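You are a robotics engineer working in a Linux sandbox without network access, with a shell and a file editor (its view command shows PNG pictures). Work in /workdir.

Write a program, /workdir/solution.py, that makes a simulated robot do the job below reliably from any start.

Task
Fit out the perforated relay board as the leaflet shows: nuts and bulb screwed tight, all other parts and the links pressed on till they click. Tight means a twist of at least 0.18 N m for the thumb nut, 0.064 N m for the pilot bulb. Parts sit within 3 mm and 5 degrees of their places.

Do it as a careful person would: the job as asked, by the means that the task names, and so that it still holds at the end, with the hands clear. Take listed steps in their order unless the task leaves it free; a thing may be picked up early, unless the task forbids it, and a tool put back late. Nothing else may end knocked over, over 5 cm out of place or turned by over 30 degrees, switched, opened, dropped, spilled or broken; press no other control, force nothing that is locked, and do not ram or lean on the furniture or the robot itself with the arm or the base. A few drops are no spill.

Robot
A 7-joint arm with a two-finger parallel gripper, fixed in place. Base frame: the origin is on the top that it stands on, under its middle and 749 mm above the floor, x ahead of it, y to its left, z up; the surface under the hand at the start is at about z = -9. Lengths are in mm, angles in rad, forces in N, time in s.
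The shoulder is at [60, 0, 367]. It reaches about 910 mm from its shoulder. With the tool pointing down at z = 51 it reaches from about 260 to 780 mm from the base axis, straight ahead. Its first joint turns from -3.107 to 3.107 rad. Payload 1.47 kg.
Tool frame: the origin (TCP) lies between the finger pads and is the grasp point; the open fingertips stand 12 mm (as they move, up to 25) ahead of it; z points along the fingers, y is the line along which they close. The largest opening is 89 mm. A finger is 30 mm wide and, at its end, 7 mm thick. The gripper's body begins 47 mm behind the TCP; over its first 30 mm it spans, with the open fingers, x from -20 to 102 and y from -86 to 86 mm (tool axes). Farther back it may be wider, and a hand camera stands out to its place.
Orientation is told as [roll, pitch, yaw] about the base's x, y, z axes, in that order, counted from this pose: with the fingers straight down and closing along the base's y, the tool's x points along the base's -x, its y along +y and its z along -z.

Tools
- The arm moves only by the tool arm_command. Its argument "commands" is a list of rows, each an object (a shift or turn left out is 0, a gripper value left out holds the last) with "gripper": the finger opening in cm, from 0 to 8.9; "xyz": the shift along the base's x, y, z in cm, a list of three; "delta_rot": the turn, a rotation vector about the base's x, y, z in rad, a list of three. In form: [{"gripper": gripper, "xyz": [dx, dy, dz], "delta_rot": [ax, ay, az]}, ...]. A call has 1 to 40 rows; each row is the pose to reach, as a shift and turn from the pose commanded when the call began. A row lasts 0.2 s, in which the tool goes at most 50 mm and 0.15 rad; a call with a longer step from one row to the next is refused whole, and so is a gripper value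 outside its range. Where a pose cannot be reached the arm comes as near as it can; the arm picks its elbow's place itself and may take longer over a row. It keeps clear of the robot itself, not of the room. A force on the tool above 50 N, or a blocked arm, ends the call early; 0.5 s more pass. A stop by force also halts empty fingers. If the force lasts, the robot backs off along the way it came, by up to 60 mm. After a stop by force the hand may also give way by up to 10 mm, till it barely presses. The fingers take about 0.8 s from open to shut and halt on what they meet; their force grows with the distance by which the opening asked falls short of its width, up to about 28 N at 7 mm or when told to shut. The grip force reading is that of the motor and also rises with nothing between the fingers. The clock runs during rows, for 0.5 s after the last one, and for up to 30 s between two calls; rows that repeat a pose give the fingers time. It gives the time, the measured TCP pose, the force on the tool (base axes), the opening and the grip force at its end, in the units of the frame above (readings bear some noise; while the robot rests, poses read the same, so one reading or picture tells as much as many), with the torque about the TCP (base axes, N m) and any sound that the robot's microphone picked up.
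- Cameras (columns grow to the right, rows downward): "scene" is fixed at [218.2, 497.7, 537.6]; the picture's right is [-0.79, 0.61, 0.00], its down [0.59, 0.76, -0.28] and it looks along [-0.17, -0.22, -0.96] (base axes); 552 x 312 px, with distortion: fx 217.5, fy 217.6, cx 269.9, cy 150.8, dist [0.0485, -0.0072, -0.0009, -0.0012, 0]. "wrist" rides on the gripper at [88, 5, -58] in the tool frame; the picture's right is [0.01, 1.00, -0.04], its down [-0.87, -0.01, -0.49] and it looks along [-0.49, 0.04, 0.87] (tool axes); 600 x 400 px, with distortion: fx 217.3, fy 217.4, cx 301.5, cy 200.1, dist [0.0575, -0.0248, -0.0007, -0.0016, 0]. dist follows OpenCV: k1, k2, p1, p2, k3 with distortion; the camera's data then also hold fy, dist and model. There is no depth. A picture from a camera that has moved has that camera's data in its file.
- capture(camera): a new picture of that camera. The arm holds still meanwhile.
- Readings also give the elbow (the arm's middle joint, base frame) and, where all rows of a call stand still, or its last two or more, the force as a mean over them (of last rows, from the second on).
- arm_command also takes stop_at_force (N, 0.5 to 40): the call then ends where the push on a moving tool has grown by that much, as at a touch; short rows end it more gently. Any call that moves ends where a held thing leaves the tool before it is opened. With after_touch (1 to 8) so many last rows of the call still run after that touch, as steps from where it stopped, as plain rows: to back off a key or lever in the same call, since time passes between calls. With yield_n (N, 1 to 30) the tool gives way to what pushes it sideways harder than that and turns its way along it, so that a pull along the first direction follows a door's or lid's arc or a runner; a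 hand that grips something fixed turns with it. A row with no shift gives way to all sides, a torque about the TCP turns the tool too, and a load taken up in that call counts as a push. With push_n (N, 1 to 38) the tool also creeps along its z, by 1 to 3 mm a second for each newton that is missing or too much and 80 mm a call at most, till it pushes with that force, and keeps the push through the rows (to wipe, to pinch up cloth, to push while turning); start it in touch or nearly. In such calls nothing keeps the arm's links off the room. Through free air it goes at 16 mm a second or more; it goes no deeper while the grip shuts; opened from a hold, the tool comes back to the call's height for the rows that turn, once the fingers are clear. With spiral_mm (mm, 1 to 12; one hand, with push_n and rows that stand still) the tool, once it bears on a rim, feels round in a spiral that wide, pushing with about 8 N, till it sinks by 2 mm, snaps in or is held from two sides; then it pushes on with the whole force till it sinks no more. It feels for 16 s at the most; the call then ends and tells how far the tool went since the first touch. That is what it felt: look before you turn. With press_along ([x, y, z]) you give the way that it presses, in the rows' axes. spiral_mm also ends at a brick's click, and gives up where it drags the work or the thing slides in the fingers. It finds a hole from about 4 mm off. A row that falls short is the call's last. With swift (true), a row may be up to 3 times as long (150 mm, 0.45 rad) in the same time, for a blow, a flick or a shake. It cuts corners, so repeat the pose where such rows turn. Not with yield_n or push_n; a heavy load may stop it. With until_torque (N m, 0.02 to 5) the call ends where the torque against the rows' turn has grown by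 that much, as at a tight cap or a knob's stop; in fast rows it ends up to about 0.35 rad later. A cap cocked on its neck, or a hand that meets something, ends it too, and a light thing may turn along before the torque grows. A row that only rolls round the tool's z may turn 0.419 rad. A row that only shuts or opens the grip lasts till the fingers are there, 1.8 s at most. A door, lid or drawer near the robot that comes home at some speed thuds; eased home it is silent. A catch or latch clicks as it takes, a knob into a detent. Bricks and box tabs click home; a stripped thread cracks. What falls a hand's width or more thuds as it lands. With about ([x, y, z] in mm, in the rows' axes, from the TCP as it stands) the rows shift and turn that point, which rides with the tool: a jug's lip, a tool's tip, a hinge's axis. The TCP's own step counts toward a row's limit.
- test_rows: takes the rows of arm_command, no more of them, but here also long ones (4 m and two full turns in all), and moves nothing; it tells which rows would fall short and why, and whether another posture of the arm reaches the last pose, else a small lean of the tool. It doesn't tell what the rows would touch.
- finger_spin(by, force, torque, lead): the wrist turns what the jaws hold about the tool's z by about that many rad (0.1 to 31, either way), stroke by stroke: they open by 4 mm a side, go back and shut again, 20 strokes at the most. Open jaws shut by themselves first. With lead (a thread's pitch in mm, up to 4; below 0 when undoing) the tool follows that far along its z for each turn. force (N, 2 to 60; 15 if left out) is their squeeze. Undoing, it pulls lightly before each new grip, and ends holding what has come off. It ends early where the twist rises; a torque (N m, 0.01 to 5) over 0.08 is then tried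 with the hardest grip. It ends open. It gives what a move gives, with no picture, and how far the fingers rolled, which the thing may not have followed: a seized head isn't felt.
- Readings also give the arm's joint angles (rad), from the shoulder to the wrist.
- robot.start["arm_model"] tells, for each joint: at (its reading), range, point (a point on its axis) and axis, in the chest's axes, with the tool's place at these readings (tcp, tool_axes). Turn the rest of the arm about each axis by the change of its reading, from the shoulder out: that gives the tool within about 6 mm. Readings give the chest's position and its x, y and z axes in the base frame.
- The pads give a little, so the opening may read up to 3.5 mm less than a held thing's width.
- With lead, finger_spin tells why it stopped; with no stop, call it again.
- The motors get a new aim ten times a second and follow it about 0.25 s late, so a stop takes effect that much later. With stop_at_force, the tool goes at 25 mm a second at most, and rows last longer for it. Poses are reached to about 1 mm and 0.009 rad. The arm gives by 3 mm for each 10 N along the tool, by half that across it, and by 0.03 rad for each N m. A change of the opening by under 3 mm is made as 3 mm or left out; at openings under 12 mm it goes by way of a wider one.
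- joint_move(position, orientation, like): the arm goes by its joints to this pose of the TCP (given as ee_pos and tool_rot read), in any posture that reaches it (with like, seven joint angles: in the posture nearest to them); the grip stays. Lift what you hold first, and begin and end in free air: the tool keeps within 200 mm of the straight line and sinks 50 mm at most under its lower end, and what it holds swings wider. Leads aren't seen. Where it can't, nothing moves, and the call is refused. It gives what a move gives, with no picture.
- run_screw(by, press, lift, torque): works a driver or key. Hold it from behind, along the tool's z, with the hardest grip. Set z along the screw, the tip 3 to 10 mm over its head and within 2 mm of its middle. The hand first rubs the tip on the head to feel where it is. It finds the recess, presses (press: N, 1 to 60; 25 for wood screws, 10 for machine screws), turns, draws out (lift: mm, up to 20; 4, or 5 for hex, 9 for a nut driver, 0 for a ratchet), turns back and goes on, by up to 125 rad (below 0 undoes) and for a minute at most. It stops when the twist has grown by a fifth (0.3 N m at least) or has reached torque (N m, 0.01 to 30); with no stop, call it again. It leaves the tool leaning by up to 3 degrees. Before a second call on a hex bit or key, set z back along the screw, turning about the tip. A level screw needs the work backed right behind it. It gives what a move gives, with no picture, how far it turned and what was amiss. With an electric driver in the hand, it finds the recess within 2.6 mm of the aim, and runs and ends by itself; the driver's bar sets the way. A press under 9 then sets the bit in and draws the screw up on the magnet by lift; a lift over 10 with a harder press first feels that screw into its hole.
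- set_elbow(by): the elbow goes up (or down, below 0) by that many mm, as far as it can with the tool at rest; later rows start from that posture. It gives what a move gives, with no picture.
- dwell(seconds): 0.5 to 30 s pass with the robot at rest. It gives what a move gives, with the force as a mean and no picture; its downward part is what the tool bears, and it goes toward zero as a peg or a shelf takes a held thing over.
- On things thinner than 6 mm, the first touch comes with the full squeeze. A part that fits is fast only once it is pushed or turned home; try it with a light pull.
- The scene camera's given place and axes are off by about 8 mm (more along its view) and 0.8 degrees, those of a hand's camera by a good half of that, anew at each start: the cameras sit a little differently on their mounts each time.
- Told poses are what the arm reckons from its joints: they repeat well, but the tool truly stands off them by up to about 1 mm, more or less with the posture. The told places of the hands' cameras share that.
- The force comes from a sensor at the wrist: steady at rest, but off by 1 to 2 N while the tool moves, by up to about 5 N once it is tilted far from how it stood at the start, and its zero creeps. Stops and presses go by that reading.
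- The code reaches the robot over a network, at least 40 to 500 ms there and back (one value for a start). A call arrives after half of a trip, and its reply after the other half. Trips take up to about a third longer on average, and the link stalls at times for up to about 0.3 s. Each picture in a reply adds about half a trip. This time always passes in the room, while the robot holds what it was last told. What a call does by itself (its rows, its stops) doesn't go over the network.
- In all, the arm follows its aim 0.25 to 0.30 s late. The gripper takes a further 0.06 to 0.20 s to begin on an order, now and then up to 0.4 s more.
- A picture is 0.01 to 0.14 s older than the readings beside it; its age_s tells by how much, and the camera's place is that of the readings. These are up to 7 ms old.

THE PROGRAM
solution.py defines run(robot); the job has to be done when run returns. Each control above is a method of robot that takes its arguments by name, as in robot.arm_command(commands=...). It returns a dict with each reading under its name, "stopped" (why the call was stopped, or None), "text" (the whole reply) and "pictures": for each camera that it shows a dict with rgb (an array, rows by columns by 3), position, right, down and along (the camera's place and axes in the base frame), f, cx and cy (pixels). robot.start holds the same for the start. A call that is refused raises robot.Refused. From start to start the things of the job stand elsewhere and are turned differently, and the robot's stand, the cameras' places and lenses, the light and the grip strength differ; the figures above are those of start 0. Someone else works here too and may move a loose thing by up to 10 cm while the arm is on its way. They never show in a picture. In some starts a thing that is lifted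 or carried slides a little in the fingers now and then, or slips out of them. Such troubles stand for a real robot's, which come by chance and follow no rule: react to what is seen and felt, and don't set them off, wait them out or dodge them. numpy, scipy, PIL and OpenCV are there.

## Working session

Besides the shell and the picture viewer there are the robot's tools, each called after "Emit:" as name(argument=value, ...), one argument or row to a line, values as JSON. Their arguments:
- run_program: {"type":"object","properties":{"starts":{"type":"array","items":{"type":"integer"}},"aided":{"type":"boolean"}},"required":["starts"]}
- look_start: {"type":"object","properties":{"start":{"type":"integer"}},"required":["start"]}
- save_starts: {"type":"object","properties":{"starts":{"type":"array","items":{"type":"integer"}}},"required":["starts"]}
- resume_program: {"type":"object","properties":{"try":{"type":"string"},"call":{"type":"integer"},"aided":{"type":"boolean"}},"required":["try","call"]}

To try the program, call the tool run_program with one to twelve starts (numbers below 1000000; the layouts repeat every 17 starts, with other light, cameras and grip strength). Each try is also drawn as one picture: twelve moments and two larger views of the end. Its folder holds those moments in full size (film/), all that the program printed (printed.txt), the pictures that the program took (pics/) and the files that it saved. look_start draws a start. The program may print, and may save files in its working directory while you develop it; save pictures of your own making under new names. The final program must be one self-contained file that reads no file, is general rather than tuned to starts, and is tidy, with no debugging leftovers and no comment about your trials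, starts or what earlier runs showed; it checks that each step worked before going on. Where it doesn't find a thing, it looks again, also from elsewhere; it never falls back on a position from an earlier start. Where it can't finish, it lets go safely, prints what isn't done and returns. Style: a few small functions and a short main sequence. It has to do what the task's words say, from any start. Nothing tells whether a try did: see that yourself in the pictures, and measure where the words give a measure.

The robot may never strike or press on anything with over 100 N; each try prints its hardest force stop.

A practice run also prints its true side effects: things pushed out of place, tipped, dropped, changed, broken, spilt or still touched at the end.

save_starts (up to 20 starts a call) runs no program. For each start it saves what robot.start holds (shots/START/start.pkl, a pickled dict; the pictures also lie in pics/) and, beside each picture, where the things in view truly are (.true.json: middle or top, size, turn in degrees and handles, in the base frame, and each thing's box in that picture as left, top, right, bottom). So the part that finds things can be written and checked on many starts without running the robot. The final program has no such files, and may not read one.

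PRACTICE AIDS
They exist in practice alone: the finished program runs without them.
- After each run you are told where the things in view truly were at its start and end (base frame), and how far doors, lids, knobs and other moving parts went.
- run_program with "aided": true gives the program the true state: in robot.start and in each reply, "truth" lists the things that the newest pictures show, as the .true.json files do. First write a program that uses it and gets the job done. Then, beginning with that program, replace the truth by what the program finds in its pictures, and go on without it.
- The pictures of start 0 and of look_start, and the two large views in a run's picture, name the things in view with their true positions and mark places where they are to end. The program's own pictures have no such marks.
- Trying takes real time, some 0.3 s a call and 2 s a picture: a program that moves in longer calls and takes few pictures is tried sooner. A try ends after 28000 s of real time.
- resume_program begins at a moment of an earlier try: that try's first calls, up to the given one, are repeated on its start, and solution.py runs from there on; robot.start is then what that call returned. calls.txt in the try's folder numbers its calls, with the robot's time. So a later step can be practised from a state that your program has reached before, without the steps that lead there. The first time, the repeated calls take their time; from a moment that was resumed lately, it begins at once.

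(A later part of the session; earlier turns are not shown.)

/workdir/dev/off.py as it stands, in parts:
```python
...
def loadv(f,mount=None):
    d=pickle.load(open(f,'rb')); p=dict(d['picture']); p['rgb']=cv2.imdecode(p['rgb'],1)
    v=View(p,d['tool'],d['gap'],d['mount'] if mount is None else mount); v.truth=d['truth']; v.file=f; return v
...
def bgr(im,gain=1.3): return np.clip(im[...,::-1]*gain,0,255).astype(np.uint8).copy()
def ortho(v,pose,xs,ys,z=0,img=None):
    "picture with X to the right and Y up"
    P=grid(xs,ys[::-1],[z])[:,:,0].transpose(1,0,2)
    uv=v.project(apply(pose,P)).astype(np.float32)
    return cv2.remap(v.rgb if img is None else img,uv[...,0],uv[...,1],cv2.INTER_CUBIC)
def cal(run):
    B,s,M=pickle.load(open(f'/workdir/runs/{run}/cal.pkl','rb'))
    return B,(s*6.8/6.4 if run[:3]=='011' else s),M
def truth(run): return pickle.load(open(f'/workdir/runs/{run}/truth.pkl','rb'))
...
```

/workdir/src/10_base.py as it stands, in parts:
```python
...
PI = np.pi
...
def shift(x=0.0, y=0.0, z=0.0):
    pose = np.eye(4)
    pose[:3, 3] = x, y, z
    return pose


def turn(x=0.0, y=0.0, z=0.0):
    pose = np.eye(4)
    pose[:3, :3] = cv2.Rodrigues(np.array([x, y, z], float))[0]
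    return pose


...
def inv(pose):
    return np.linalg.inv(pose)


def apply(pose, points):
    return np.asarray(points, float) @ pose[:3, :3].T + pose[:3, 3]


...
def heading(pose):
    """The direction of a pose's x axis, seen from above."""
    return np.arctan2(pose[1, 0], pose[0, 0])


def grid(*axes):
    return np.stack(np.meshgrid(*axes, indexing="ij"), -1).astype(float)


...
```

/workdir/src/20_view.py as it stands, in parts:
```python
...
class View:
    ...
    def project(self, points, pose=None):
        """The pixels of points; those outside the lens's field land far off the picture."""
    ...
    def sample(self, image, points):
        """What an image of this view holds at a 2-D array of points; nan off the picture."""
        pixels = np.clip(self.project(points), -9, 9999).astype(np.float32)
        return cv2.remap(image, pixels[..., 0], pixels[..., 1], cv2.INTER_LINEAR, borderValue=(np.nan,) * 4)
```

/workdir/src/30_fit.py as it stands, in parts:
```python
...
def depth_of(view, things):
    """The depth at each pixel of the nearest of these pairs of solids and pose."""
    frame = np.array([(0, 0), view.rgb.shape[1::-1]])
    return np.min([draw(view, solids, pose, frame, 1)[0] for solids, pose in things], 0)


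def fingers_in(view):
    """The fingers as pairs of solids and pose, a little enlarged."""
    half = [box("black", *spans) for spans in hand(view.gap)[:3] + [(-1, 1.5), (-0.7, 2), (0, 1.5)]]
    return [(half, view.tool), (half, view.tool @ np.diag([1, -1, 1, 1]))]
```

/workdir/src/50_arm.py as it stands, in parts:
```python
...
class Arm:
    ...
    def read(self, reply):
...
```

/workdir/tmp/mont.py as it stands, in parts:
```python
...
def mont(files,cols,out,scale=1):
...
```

```bash
cd /workdir && cat dev/hook.py dev/off.py dev/x_survey.py dev/x_common.py dev/x_try2.py tmp/t4.py dev/lg.sh dev/mock.py
```

```text
# ---- dev hooks
import pickle as _pk, time as _tm, os as _os
np.set_printoptions(precision=2, suppress=True, linewidth=220)
_T0 = _tm.time(); TRUTH = {}; _N = [0]
_call = Arm.call
def _note(r):
    for t in r.get("truth") or []:
        n = t["name"]
        if n == "thumb nut":
            old = [k for k in TRUTH if k.startswith(n)]
            near = [k for k in old if norm(np.subtract(TRUTH[k]["centre"], t["centre"])) < 15]
            n = near[0] if near else n + " %d" % len(old)
        TRUTH[n] = t
_SKIP = ("time_s", "ee_pos", "tool_rot", "wrist_force", "ft_torque", "finger_gap", "finger_force", "joint angles", "elbow", "chest position", "chest axes", "joints allow a turn about the tool's z of")
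def _logged(self, control, **a):
    try:
        r = _call(self, control, **a)
    except Exception as e:
        dbg("REFUSED", control, e); raise
    _N[0] += 1
    extra = [l for l in r["text"].split("\n") if l.split(":")[0] not in _SKIP]
    b = " ".join("%s=%s" % (k, v if isinstance(v, (str, bool)) else np.round(v, 2)) if k != "commands" else "n%d %s %s g%s" % (len(v), np.round(np.array(v[-1].get("xyz", 0)) * 10, 1), np.round(v[-1].get("delta_rot", 0), 2), np.round(v[-1].get("gripper", -1), 2)) for k, v in a.items())
    with open("log.txt", "a") as f:
        if "ee_pos" in r:
            print(_N[0], "%.0f" % (_tm.time() - _T0), r["time_s"], control[:7], " ".join(b.split()), "->", *(str(x).replace(",", "") for x in (r["ee_pos"], r["tool_rot"], "F", r["wrist_force"], r["ft_torque"], "g", r["finger_gap"], r["finger_force"], "J", np.round(r["joint angles"], 1).tolist())), "|", r["stopped"] or "", "|", " ; ".join(extra), file=f)
        else:
            print(_N[0], control, " ; ".join(extra)[:300] if control != "capture" else "", file=f)
    if control == "capture" and a["camera"] == "wrist":
        p = dict(r["pictures"]["wrist"]); p["rgb"] = cv2.imencode(".png", p["rgb"])[1]
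        _pk.dump(dict(picture=p, tool=self.pose, gap=self.gap, mount=self.mount, truth=r.get("truth")), open("v%04d.pkl" % _N[0], "wb"))
        _note(r)
    return r
Arm.call = _logged
def dbg(*a):
    with open("log.txt", "a") as f:
        print("   #", *a, file=f)
import glob,pickle,os,sys,json,time
sys.path.insert(0,'/workdir')
from tmp.mont import mont
for _f in sorted(glob.glob('/workdir/src/*.py')):
    exec(compile(open(_f).read(),_f,'exec'),globals())
np.set_printoptions(precision=2,suppress=True,linewidth=200)
def loadv(f,mount=None):
    d=pickle.load(open(f,'rb')); p=dict(d['picture']); p['rgb']=cv2.imdecode(p['rgb'],1)
    v=View(p,d['tool'],d['gap'],d['mount'] if mount is None else mount); v.truth=d['truth']; v.file=f; return v
def views(run,mount=None): return [loadv(f,mount) for f in sorted(glob.glob(f'/workdir/runs/{run}/v*.pkl'))]
def bgr(im,gain=1.3): return np.clip(im[...,::-1]*gain,0,255).astype(np.uint8).copy()
def ortho(v,pose,xs,ys,z=0,img=None):
    "picture with X to the right and Y up"
    P=grid(xs,ys[::-1],[z])[:,:,0].transpose(1,0,2)
    uv=v.project(apply(pose,P)).astype(np.float32)
    return cv2.remap(v.rgb if img is None else img,uv[...,0],uv[...,1],cv2.INTER_CUBIC)
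def cal(run):
    B,s,M=pickle.load(open(f'/workdir/runs/{run}/cal.pkl','rb'))
    return B,(s*6.8/6.4 if run[:3]=='011' else s),M
def truth(run): return pickle.load(open(f'/workdir/runs/{run}/truth.pkl','rb'))
def tpose(t): return shift(*t['centre'][:2],t['foot_top_z'][0])@turn(z=np.radians(t['yaw']))
def views005():
    M=cal('011_start12')[2]; v0=views('011_start12')[0]; cam=inv(v0.tool)@v0.told; out=[]
    for f in sorted(glob.glob('/workdir/runs/005_start12/pics/*wrist.png'))[1:]:
        p=json.load(open(f[:-3]+'json')); p['rgb']=cv2.imread(f)[...,::-1]; v=View(p,None,88.9,M); v.tool=v.told@inv(cam); out.append(v)
    return out
def ray(v,uv):
    K=np.array([[v.focal[0],0,v.centre[0]],[0,v.focal[1],v.centre[1]],[0,0,1]])
    n=cv2.undistortPoints(np.array(uv,float).reshape(1,1,2),K,v.dist).ravel()
    return unit(v.pose[:3,:3]@[*n,1])
def tri(vs,uvs):
    A=np.zeros((3,3));b=np.zeros(3)
    for c,u in zip(vs,uvs):
        d=ray(c,u);M=np.eye(3)-np.outer(d,d);A+=M;b+=M@c.pose[:3,3]
    return np.linalg.solve(A,b)
def scaled(solids,s): return [Solid(o.colour,o.corners*s) for o in solids]
def tpose2(n,t,s=1): return tpose(t)@shift(y=-7.6*s if 'relay' in n else 0)
def tip(g): return np.sqrt(55**2-(g/2-9)**2)-29.9
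def run(robot):
    arm = Arm(robot); _note(robot.start)
    arm.move(shift(z=max(0, 350 - arm.pose[2, 3])) @ arm.pose)
    azs = (-.8, 0, .8); V = []
    for az in (azs if azimuth(arm.pose[:3, 3]) < 0 else azs[::-1]):
        arm.travel(shift(*SHOULDER, 350) @ turn(z=az) @ shift(390) @ DOWN, 340, 0)
        arm.straighten()
        V.append(arm.look())
    B = spot_board(V); V = []
    for x, spin, lean, d in ((0, -2.1, .45, 170), (-70, -1.1, 0, 80), (0, 0, -.25, 120), (0, 1.1, .45, 170), (70, 2.1, 0, 80)):
        c = outside(apply(B, (x, 0, 0)), 250)
        P = shift(*c) @ turn(z=azimuth(c) + spin) @ DOWN @ turn(y=lean) @ shift(0, 0, -d)
        arm.travel(P, 120); arm.straighten(); V.append(arm.look())
    B, s, arm.mount = calibrate(V, B); touch = []
    for x in (70, -70):
        c = apply(B, (x, 30, 31))
        arm.travel(shift(*c) @ turn(z=azimuth(c)) @ DOWN, 120)
        arm.rows(between(arm.aim, shift(z=-14) @ arm.aim, 1), stop_at_force=4)
        touch.append(arm.pose[2, 3] - tip(arm.gap)); dbg("touch", touch[-1] - B[2, 3])
    for x, y in [(-240, -100), (-410, -90), (-420, 30), (-410, 150), (-250, 150), (-240, 30), (0, -130), (240, 30), (240, 150), (410, 150), (420, 30), (410, -90), (240, -100)]:
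        p = outside(apply(B, (x, y, 150)), 310, 720)
        arm.travel(shift(*p) @ turn(z=azimuth(p)) @ shift(-50) @ DOWN, 150); arm.look()
    _pk.dump(TRUTH, open("truth.pkl", "wb")); _pk.dump((B, s, arm.mount), open("cal.pkl", "wb")); _pk.dump(touch, open("touch.pkl", "wb"))
    many = V[0].focal[0] > 205
    for n, t in sorted(TRUTH.items(), key=lambda e: azimuth(np.array(e[1]["centre"]))):
        if "leaflet" in n: continue
        c = np.array(t["centre"])
        c[2] = max(u["foot_top_z"][1] for m, u in TRUTH.items() if "leaflet" not in m and norm((u["centre"] - c)[:2]) < 125) + 40
        for spin, back in ((-1.7, 0), (0, 45), (1.7, 20)) if many else ((0.3, 35),):
            p = outside(c, 290)
            try: arm.travel(shift(*p) @ turn(z=azimuth(p) + spin) @ shift(-back) @ DOWN, B[2, 3] + 115); arm.look()
            except Trouble: pass
    _pk.dump(TRUTH, open("truth2.pkl", "wb"))
def tip(g): return np.sqrt(55**2-(g/2-9)**2)-29.9
# name: seat(x,y,z), axis (0: close along part x), width, tip height in part, travel of the fit, top, symmetry
XP = {"mounting rail": ((0,52,0),1,35,1.5,20,13.5,1),
 "thumb nut 0": ((-135,52,2),0,25,9,18,18,0), "thumb nut 1": ((135,52,2),0,25,9,18,18,0),
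 "grey overload relay": ((-84,52,1),0,46,45,12,85,1), "blue overload relay": ((-14,52,1),0,46,45,12,85,1),
 "grey terminal block": ((40,52,1),1,48,20,12,44.5,2), "blue terminal block": ((70,52,1),1,48,20,12,44.5,2), "green terminal block": ((100,52,1),1,48,20,12,44.5,2),
 "red dial cover": ((-97,63.5,82),0,16,4,7,11,0), "white dial cover": ((-27,63.5,82),0,16,4,7,11,0),
 "blue terminal link": ((-84,47,74),1,4,23,11,37,2), "yellow terminal link": ((-14,47,74),1,4,23,11,37,2),
 "red terminal link": ((-92,27.5,36),1,4,26,11,37,2), "green terminal link": ((-6,27.5,36),1,4,26,11,37,2),
 "fuse base": ((-118,-62,0),0,26,4,10,21,2), "safety breaker": ((-46,-62,0),0,33,6,10,35,1), "surface switch": ((30,-62,0),0,35,3,10,22,1),
 "batten lampholder": ((110,-62,0),0,46,2,10,32,2), "pilot bulb": ((110,-62,18),0,28,30,14,60,0), "fuse carrier": ((-118,-62,10),0,20,13,11,25,2)}
def tp(n):
    t = TRUTH[n]; return shift(*t["centre"][:2], t["foot_top_z"][0]) @ turn(z=np.radians(t["yaw"])) @ shift(y=-6.8 if "relay" in n else 0)
def show(n, B, s):
    P = inv(B) @ tp(n); dbg(n, "on board", P[:3, 3] / s, "yaw %.1f" % np.degrees(heading(P)), "tilt", TRUTH[n]["tilt"])
def peek(arm, c, h, d=60):
    arm.travel(shift(*c) @ turn(z=h) @ shift(25, 0, d) @ DOWN, c[2] + d); arm.look()
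def fetch(arm, n, B, s, H):
    seat, ax, w, tz, run, top, sym = XP[n]
    S = B @ shift(z=-1.1) @ shift(*np.array(seat) * s)
    P = tp(n); best = None
    for a in (0, PI):
        for b in ((0,) if sym == 1 else (0, PI) if sym == 2 else np.arange(0, 2 * PI, PI / 6)):
            G = shift(z=tz * s + tip(w * s)) @ turn(z=a + (PI / 2 if ax == 0 else 0)) @ DOWN
            js = [arm.posture(P @ turn(z=b) @ G), arm.posture(S @ G)]
            if js[0] is None or js[1] is None: continue
            c = js[0][6] ** 2 + js[1][6] ** 2
            if best is None or c < best[0]: best = c, G, b
    _, G, b = best
    arm.travel(shift(z=(top - tz) * s + 40) @ P @ turn(z=b) @ G, H, w * s + 14); arm.straighten(); arm.look()
    P = tp(n); T = P @ turn(z=b) @ G
    arm.move(shift(z=(top - tz) * s + 5) @ T, w * s + 14, rest=3)
    arm.move(T, step=5, rest=2, stop_at_force=8); arm.look()
    arm.rows([T], 0); arm.look()
    arm.move(shift(z=25) @ T, step=8); arm.move(shift(z=70) @ T, rest=2); arm.look()
    arm.travel(shift(z=(run + 6) * s) @ S @ G, H + tz * s); arm.straighten(); arm.look(); show(n, B, s)
    arm.move(shift(z=(run + 2) * s) @ S @ G, rest=2)
    return S @ G
def seat(arm, n, T, B, s, k):
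    run_ = XP[n][4]
    def left():
        dbg("left %.1f" % (arm.pose[2, 3] - T[2, 3]), "off", (inv(B) @ arm.pose)[:2, 3] - (inv(B) @ T)[:2, 3], np.degrees(rotvec(inv(T) @ arm.pose)), "mean", arm.reply.get("mean force")); return arm.pose[2, 3] - T[2, 3]
    down = lambda d, st, **o: arm.rows(between(arm.aim, shift(z=-d) @ arm.aim, st), **o)
    r = down(run_ + 6, 1.5, stop_at_force=4); l = left()
    if "snap" not in r["text"] and l > 5.5:
        r = arm.rows([arm.aim] * 3, push_n=10, spiral_mm=3); left()
    arm.look(); show(n, B, s)
    if "bulb" in n:
        for k in range(3):
            r = arm.call("finger_spin", by=25, torque=0.1, lead=2.0); left()
            if "twist" in r["text"]: break
    else:
        for f in (14, 24, 36):
            if "snap" in r["text"]: break
            if k % 2: r = down(16, 1, stop_at_force=f)
            else: r = arm.rows([arm.aim] * 8, push_n=f, yield_n=2)
            left()
        if arm.force[2] > 3: arm.rows([shift(z=arm.force[2] * .28) @ arm.aim] * 2); left()
        arm.rows([arm.aim], arm.gap + 4)
    arm.rows(between(arm.aim, shift(z=50) @ arm.aim, 8)); arm.look(); show(n, B, s)
def run(robot):
    arm = Arm(robot); TRUTH.update(EMB["truth"]); B, s, arm.mount = EMB["cal"]
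    H = B[2, 3] + 160
    for k, n in enumerate(list(XP)[3:]):
        if n == "grey terminal block": continue
        dbg("=====", n)
        T = fetch(arm, n, B, s, H); dbg("goal", T[:3, 3])
        seat(arm, n, T, B, s, k)
    for x, y, a in ((0, 0, 0), (-60, 30, 1), (60, 0, -1)):
        p = outside(apply(B, (x, y, 170)), 290, 660)
        arm.travel(shift(*p) @ turn(z=azimuth(p) + a) @ DOWN, 190, OPEN); arm.look()
    for n in XP: show(n, B, s)
exec(open('dev/off.py').read())
SH={'grey overload relay':relay('grey'),'blue overload relay':relay('sky'),'fuse base':FUSE_BASE,'safety breaker':BREAKER,'surface switch':SWITCH,'batten lampholder':LAMPHOLDER,'pilot bulb':BULB[:1],'fuse carrier':CARRIER[:2],'blue terminal block':block('blue','white'),'grey terminal block':block('slate','white'),'green terminal block':block('green','yellow'),'thumb nut':NUT,'red terminal link':link('red',8)[:-2],'green terminal link':link('green',8)[:-2],'blue terminal link':link('blue',5.2)[:-2],'yellow terminal link':link('yellow',5.2)[:-2],'red dial cover':cover('red'),'white dial cover':cover('white'),'mounting rail':RAIL}
D={}
for n in [17,18,20,24,26,27,28,30,31,32,33,9]:
    r='015_start%d'%n; B,s,M=cal(r); V=[loadv(f,M) for f in sorted(glob.glob(f'runs/{r}/v*.pkl'))[:21]]
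    op=np.isinf(depth_of(V[0],fingers_in(V[0])))
    for v in V: v.open=op; v.rays=V[0].rays
    tt=table_tone(V[3:8],B,s); sd=[]
    for v in V[8:21]:
        L,e=level(v,B,s,tt); ob,ot=ground_in(v,B,s); sd.append(1.48*np.median(abs(L-e)[ot],0))
        for t in v.truth:
            c=np.array(t['centre']); w=v.pose[:3,3]-c
            if t['name'] not in SH or w[2]<.8*norm(w): continue
            S=scaled(SH[t['name']],s); P=tpose2(t['name'],t,s); fr=frame_of(v,S,P,2)
            if (fr[1]-fr[0]).min()<5: continue
            d,col,_=draw(v,S,P,fr,1); win=np.s_[fr[0,1]:fr[1,1],fr[0,0]:fr[1,0]]
            for k in np.unique(col)[1:]:
                m=ndimage.binary_erosion(col==k)&op[win]
                if m.sum()>3: D.setdefault((list(COLOURS)[k],t['name']),[]).append((n,*np.median(L[win][m],0)))
    print(n,tt,np.median(sd,0)*10,end=' | ')
pickle.dump(D,open('tmp/colours.pkl','wb')); print()
for k in sorted(D):
    a=np.array(D[k])[:,1:]
    if len(a)>8: q=np.percentile(a,[5,50,95],axis=0); print(k[0],k[1][:14],len(a),q[1],'+-',(q[2]-q[0])/3.3,((np.exp(np.linalg.solve(TONE,q[1]))*106-6)).round())
#!/bin/bash
# compact log: dev/lg.sh run
grep -v capture /workdir/runs/$1/log.txt | sed -E 's/J \[[^]]*\]//; s/; the commanded pose[^|;]*//g; s/; stopped in row.*//; s/\| stopped in row[^|]*$//; s/the force on the tool changed by as much as was asked/FORCE/; s/it sank and bears again, or is held from two sides/SANK/; s/mean force: \[[^]]*\]//; s/arm_com //; s/ g-1//; s/stopped in //; s/the tool went since the first touch/went/; s/  +/ /g; s/^([0-9]+) [0-9]+ /\1 /'
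import pickle,sys,os,runpy,json,numpy as np
from scipy.spatial.transform import Rotation as Rot
class Robot:
    class Refused(Exception): pass
    def __init__(s,n):
        s.start=pickle.load(open(f'/workdir/shots/{n}/start.pkl','rb'))
        s.start['truth']=json.load(open(f'/workdir/shots/{n}/pics/000_scene.true.json'))['things']; s.r=dict(s.start)
    def arm_command(s,commands,**k):
        assert 1<=len(commands)<=40
        p=np.zeros(3);w=Rot.identity()
        for c in commands:
            q=np.array(c.get('xyz',[0,0,0]))*10;v=Rot.from_rotvec(c.get('delta_rot',[0,0,0]))
            assert np.linalg.norm(q-p)<=50 and (v*w.inv()).magnitude()<=.42,(q,p); p,w=q,v
            if 'gripper' in c: s.r['finger_gap']=c['gripper']*10
        json.dumps([commands,k])
        s.r['ee_pos']=np.round(s.r['ee_pos']+p,1).tolist(); s.r['tool_rot']=np.round((w*Rot.from_euler('xyz',s.r['tool_rot'])).as_euler('xyz'),3).tolist()
        return dict(s.r)
    def capture(s,camera): return dict(text='',stopped=None,pictures=s.start['pictures'],truth=s.start['truth'])
    def test_rows(s,**k): return dict(text='every row is in reach',stopped=None)
    def __getattr__(s,n): return lambda **k: (json.dumps(k),dict(s.r))[1]
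os.makedirs('/tmp/mock',exist_ok=True); os.chdir('/tmp/mock'); open('log.txt','w')
runpy.run_path('/workdir/solution.py')['run'](Robot(sys.argv[1] if len(sys.argv)>1 else 12)); print('mock ok')
```

```bash
cd /workdir && ls runs runs/014_start12 | head -120 && cat tmp/mont.py && cat > tmp/t5.py <<'E'
exec(open('dev/off.py').read())
r='015_start17'; B,s,M=cal(r); V=[loadv(f,M) for f in sorted(glob.glob(f'runs/{r}/v*.pkl'))[:21]]
print(V[0].focal, s, V[0].rgb.shape)
ims=[cv2.resize(bgr(V[i].rgb),(600,400)) for i in (1,8,9,11,15,17)]
cv2.imwrite('tmp/a.png',np.vstack([np.hstack(ims[:3]),np.hstack(ims[3:])]))
E
python3 tmp/t5.py
```

```text
runs:
002_start1
003_start12
004_start12
005_start12
006_start12
007_start10
007_start12
007_start15
008_start12
008_start15
009_start12
010_start10
010_start12
010_start15
010_start3
011_start0
011_start1
011_start12
011_start2
011_start3
011_start4
011_start5
011_start6
011_start7
011_start8
012_start12
013_start12
014_start12
015_start17
015_start18
015_start20
015_start24
015_start26
015_start27
015_start28
015_start30
015_start31
015_start32
015_start33
015_start9

runs/014_start12:
calls.txt
film
film.png
log.txt
pics
printed.txt
solution.py
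v0003.pkl
v0006.pkl
v0008.pkl
v0011.pkl
v0013.pkl
v0017.pkl
v0023.pkl
v0025.pkl
v0028.pkl
v0030.pkl
v0033.pkl
v0035.pkl
v0039.pkl
v0046.pkl
v0049.pkl
v0052.pkl
v0054.pkl
v0057.pkl
v0059.pkl
v0062.pkl
v0067.pkl
v0069.pkl
v0072.pkl
v0074.pkl
v0077.pkl
v0079.pkl
v0083.pkl
v0089.pkl
v0092.pkl
v0095.pkl
v0097.pkl
v0100.pkl
v0102.pkl
v0105.pkl
v0109.pkl
v0111.pkl
v0114.pkl
v0116.pkl
v0119.pkl
v0121.pkl
v0124.pkl
v0130.pkl
v0132.pkl
v0135.pkl
v0137.pkl
v0140.pkl
v0142.pkl
v0145.pkl
v0149.pkl
v0151.pkl
v0154.pkl
v0156.pkl
v0159.pkl
v0161.pkl
v0164.pkl
v0169.pkl
v0171.pkl
v0174.pkl
v0176.pkl
v0179.pkl
v0181.pkl
v0185.pkl
v0191.pkl
v0193.pkl
v0196.pkl
v0198.pkl
v0201.pkl
v0203.pkl
v0207.pkl
v0214.pkl
import cv2,sys,numpy as np
def mont(files,cols,out,scale=1):
    ims=[cv2.imread(f) if isinstance(f,str) else f for f in files]
    if scale!=1: ims=[cv2.resize(i,None,fx=scale,fy=scale,interpolation=cv2.INTER_CUBIC if scale>1 else cv2.INTER_AREA) for i in ims]
    h=max(i.shape[0] for i in ims);w=max(i.shape[1] for i in ims)
    rows=(len(ims)+cols-1)//cols
    M=np.zeros((rows*h,cols*w,3),np.uint8)
    for k,i in enumerate(ims):
        if i.ndim==2: i=np.dstack([i]*3)
        M[k//cols*h:k//cols*h+i.shape[0],k%cols*w:k%cols*w+i.shape[1]]=i
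    cv2.imwrite(out,M)
if __name__=='__main__':
    mont(sys.argv[4:],int(sys.argv[2]),sys.argv[1],float(sys.argv[3]))
[168.6 168.8] 1.0318536185359468 (400, 600, 3)
```

View /workdir/tmp/a.png

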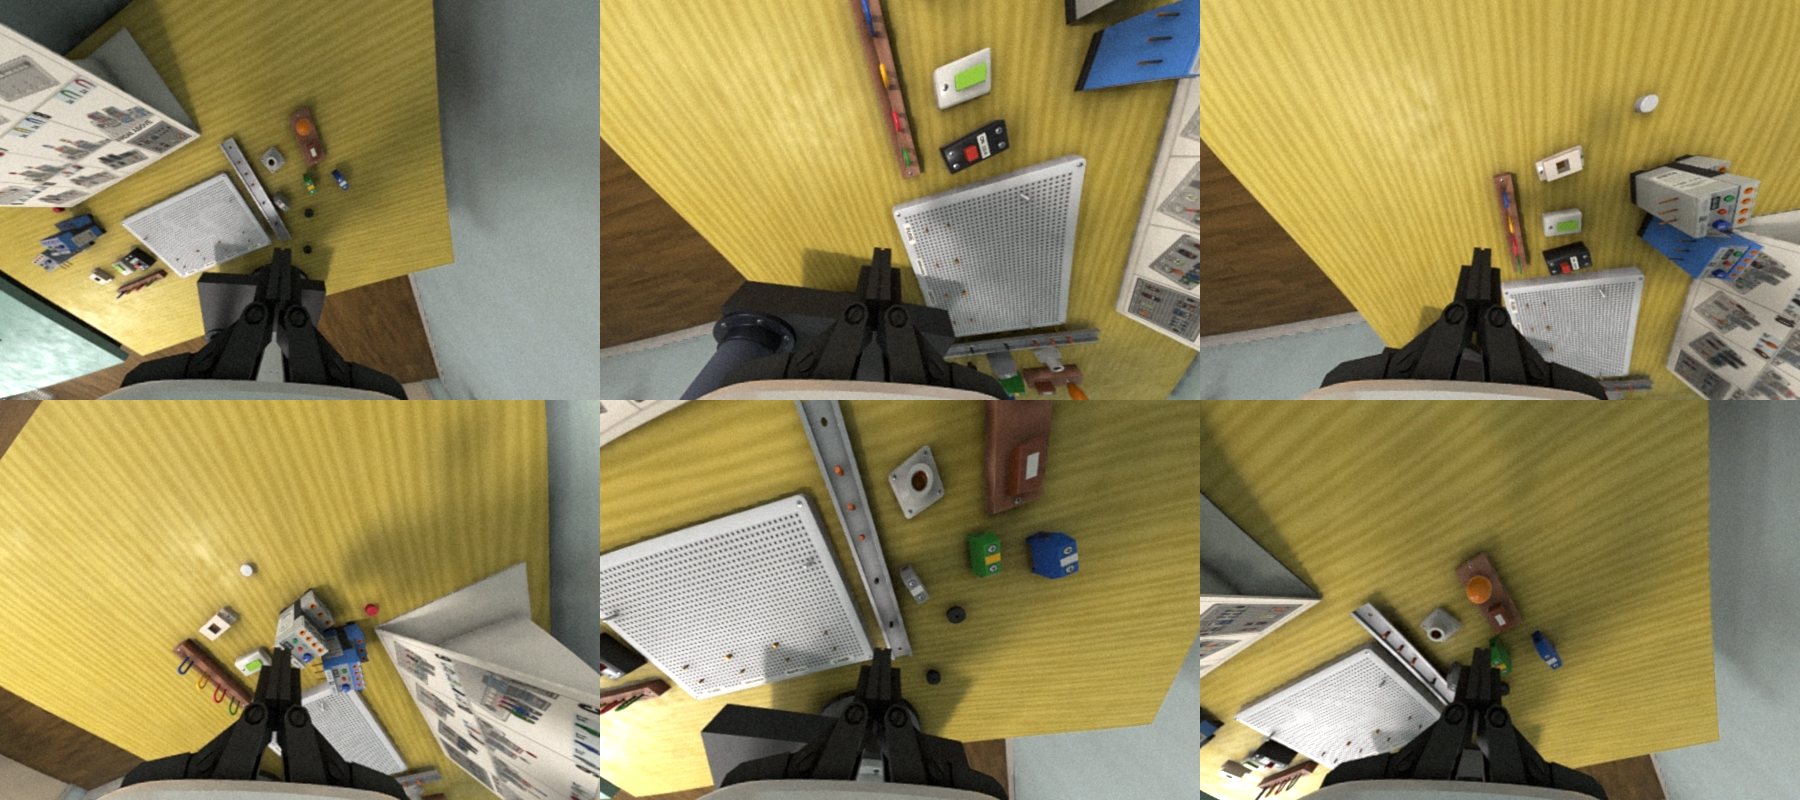

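View /workdir/runs/014_start12/film.png

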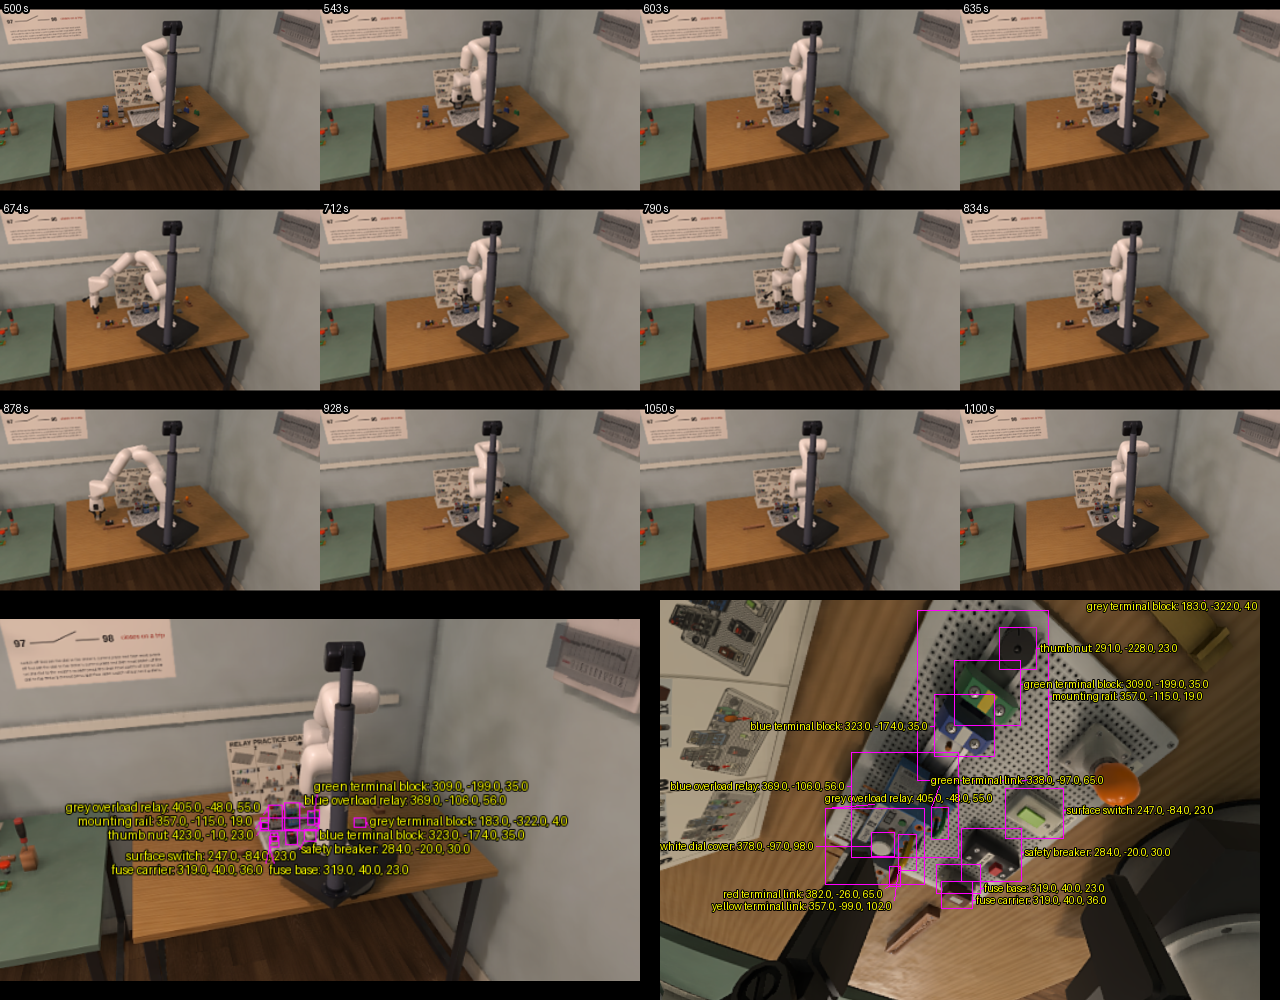

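```bash
cd /workdir && cat tmp/rect.py; python3 - <<'E'
exec(open('dev/off.py').read())
for n in [17,18,20]:
    r='015_start%d'%n; B,s,M=cal(r); T=truth(r)
    for k,t in T.items():
        if 'leaflet' in k: print(k,t, apply(inv(B),t['centre']),np.degrees(heading(B)),s)
print(T.keys())
E
```

```text
exec(open('dev/off.py').read())
V=views005(); v=V[11]
def px(x,y): return np.array([190+(1380-1-x+.5)/6-.5,120+(990-1-y+.5)/6-.5])
src=np.array([px(180,170),px(233,857),px(1218,868),px(1238,177)])
dst=np.array([[-23,16],[-23,-16],[23,-16],[21,16]])*6.4
K=np.array([[v.focal[0],0,v.centre[0]],[0,v.focal[1],v.centre[1]],[0,0,1]])
ok,r,t=cv2.solvePnP(np.c_[dst,np.zeros(4)],src,K,v.dist,flags=cv2.SOLVEPNP_IPPE)
P=v.pose@shift(*t.ravel())@turn(*r.ravel())
P=v.pose@board_in_camera(v,P); print(np.std(board_in_camera.res),len(board_in_camera.res))
xs=np.arange(-165,165.01,.2); ys=np.arange(-110,110.01,.2)
im=bgr(ortho(v,P,xs,ys),1.5)
for x in range(-160,161,10):
    c=int((x+165)*5); cv2.line(im,(c,0),(c,1100),(0,255,255) if x%50==0 else (255,255,0),1); cv2.putText(im,str(x),(c+2,560),0,.4,(0,0,255),1)
for y in range(-100,101,10):
    c=int((110-y)*5); cv2.line(im,(0,c),(1650,c),(0,255,255) if y%50==0 else (255,255,0),1); cv2.putText(im,str(y),(2,c-2),0,.4,(0,0,255),1)
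cv2.imwrite('tmp/a.png',cv2.addWeighted(im,.5,bgr(ortho(v,P,xs,ys),1.5),.5,0))
relay board leaflet {'name': 'relay board leaflet', 'centre': [484.0, 408.0, 131.0], 'size': [441.0, 202.0, 278.0], 'yaw': -61.0, 'tilt': 0, 'foot_top_z': [-8.0, 270.0]} [ -2.39 300.15 122.86] -60.022788787356895 0.9864191192232247
dict_keys(['mounting rail', 'thumb nut 0', 'thumb nut 1', 'grey overload relay', 'red dial cover', 'red terminal link', 'blue overload relay', 'white dial cover', 'green terminal link', 'grey terminal block', 'blue terminal block', 'green terminal block', 'safety breaker', 'surface switch', 'fuse base', 'fuse carrier', 'blue terminal link', 'yellow terminal link', 'batten lampholder', 'pilot bulb', 'relay board leaflet'])
```

```bash
cd /workdir && cat > tmp/t5.py <<'E'
exec(open('dev/off.py').read())
out=[]
for r in ['015_start%d'%n for n in [17,18,20,24,26,27,28,30,31,32,33,9]]:
    B,s,M=cal(r); V=[loadv(f,M) for f in sorted(glob.glob(f'runs/{r}/v*.pkl'))[:21]]
    L=B@shift(0,200,-16)@turn(x=PI/3); best=None
    pts=apply(L,grid(np.linspace(-220,220,8),np.linspace(20,300,6),[0])[:,:,0])
    op=np.float32(np.isinf(depth_of(V[0],fingers_in(V[0]))))
    for v in V:
        u=v.project(pts); a=abs(np.cross(np.gradient(u,axis=0),np.gradient(u,axis=1))); o=np.nan_to_num(v.sample(op,pts))
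        sc=(np.log(1+a*o)).sum()
        if best is None or sc>best[0]: best=sc,v
    im=ortho(best[1],L,np.arange(-240,240,.8),np.arange(-10,330,.8)); out.append(bgr(im,220/np.percentile(im,90)))
mont(out,3,'tmp/a.png')
E
python3 tmp/t5.py 2>&1 | tail -3
```

```text
/workdir/tmp/t5.py:9: DeprecationWarning: Arrays of 2-dimensional vectors are deprecated. Use arrays of 3-dimensional vectors instead. (deprecated in NumPy 2.0)
  u=v.project(pts); a=abs(np.cross(np.gradient(u,axis=0),np.gradient(u,axis=1))); o=np.nan_to_num(v.sample(op,pts))
```

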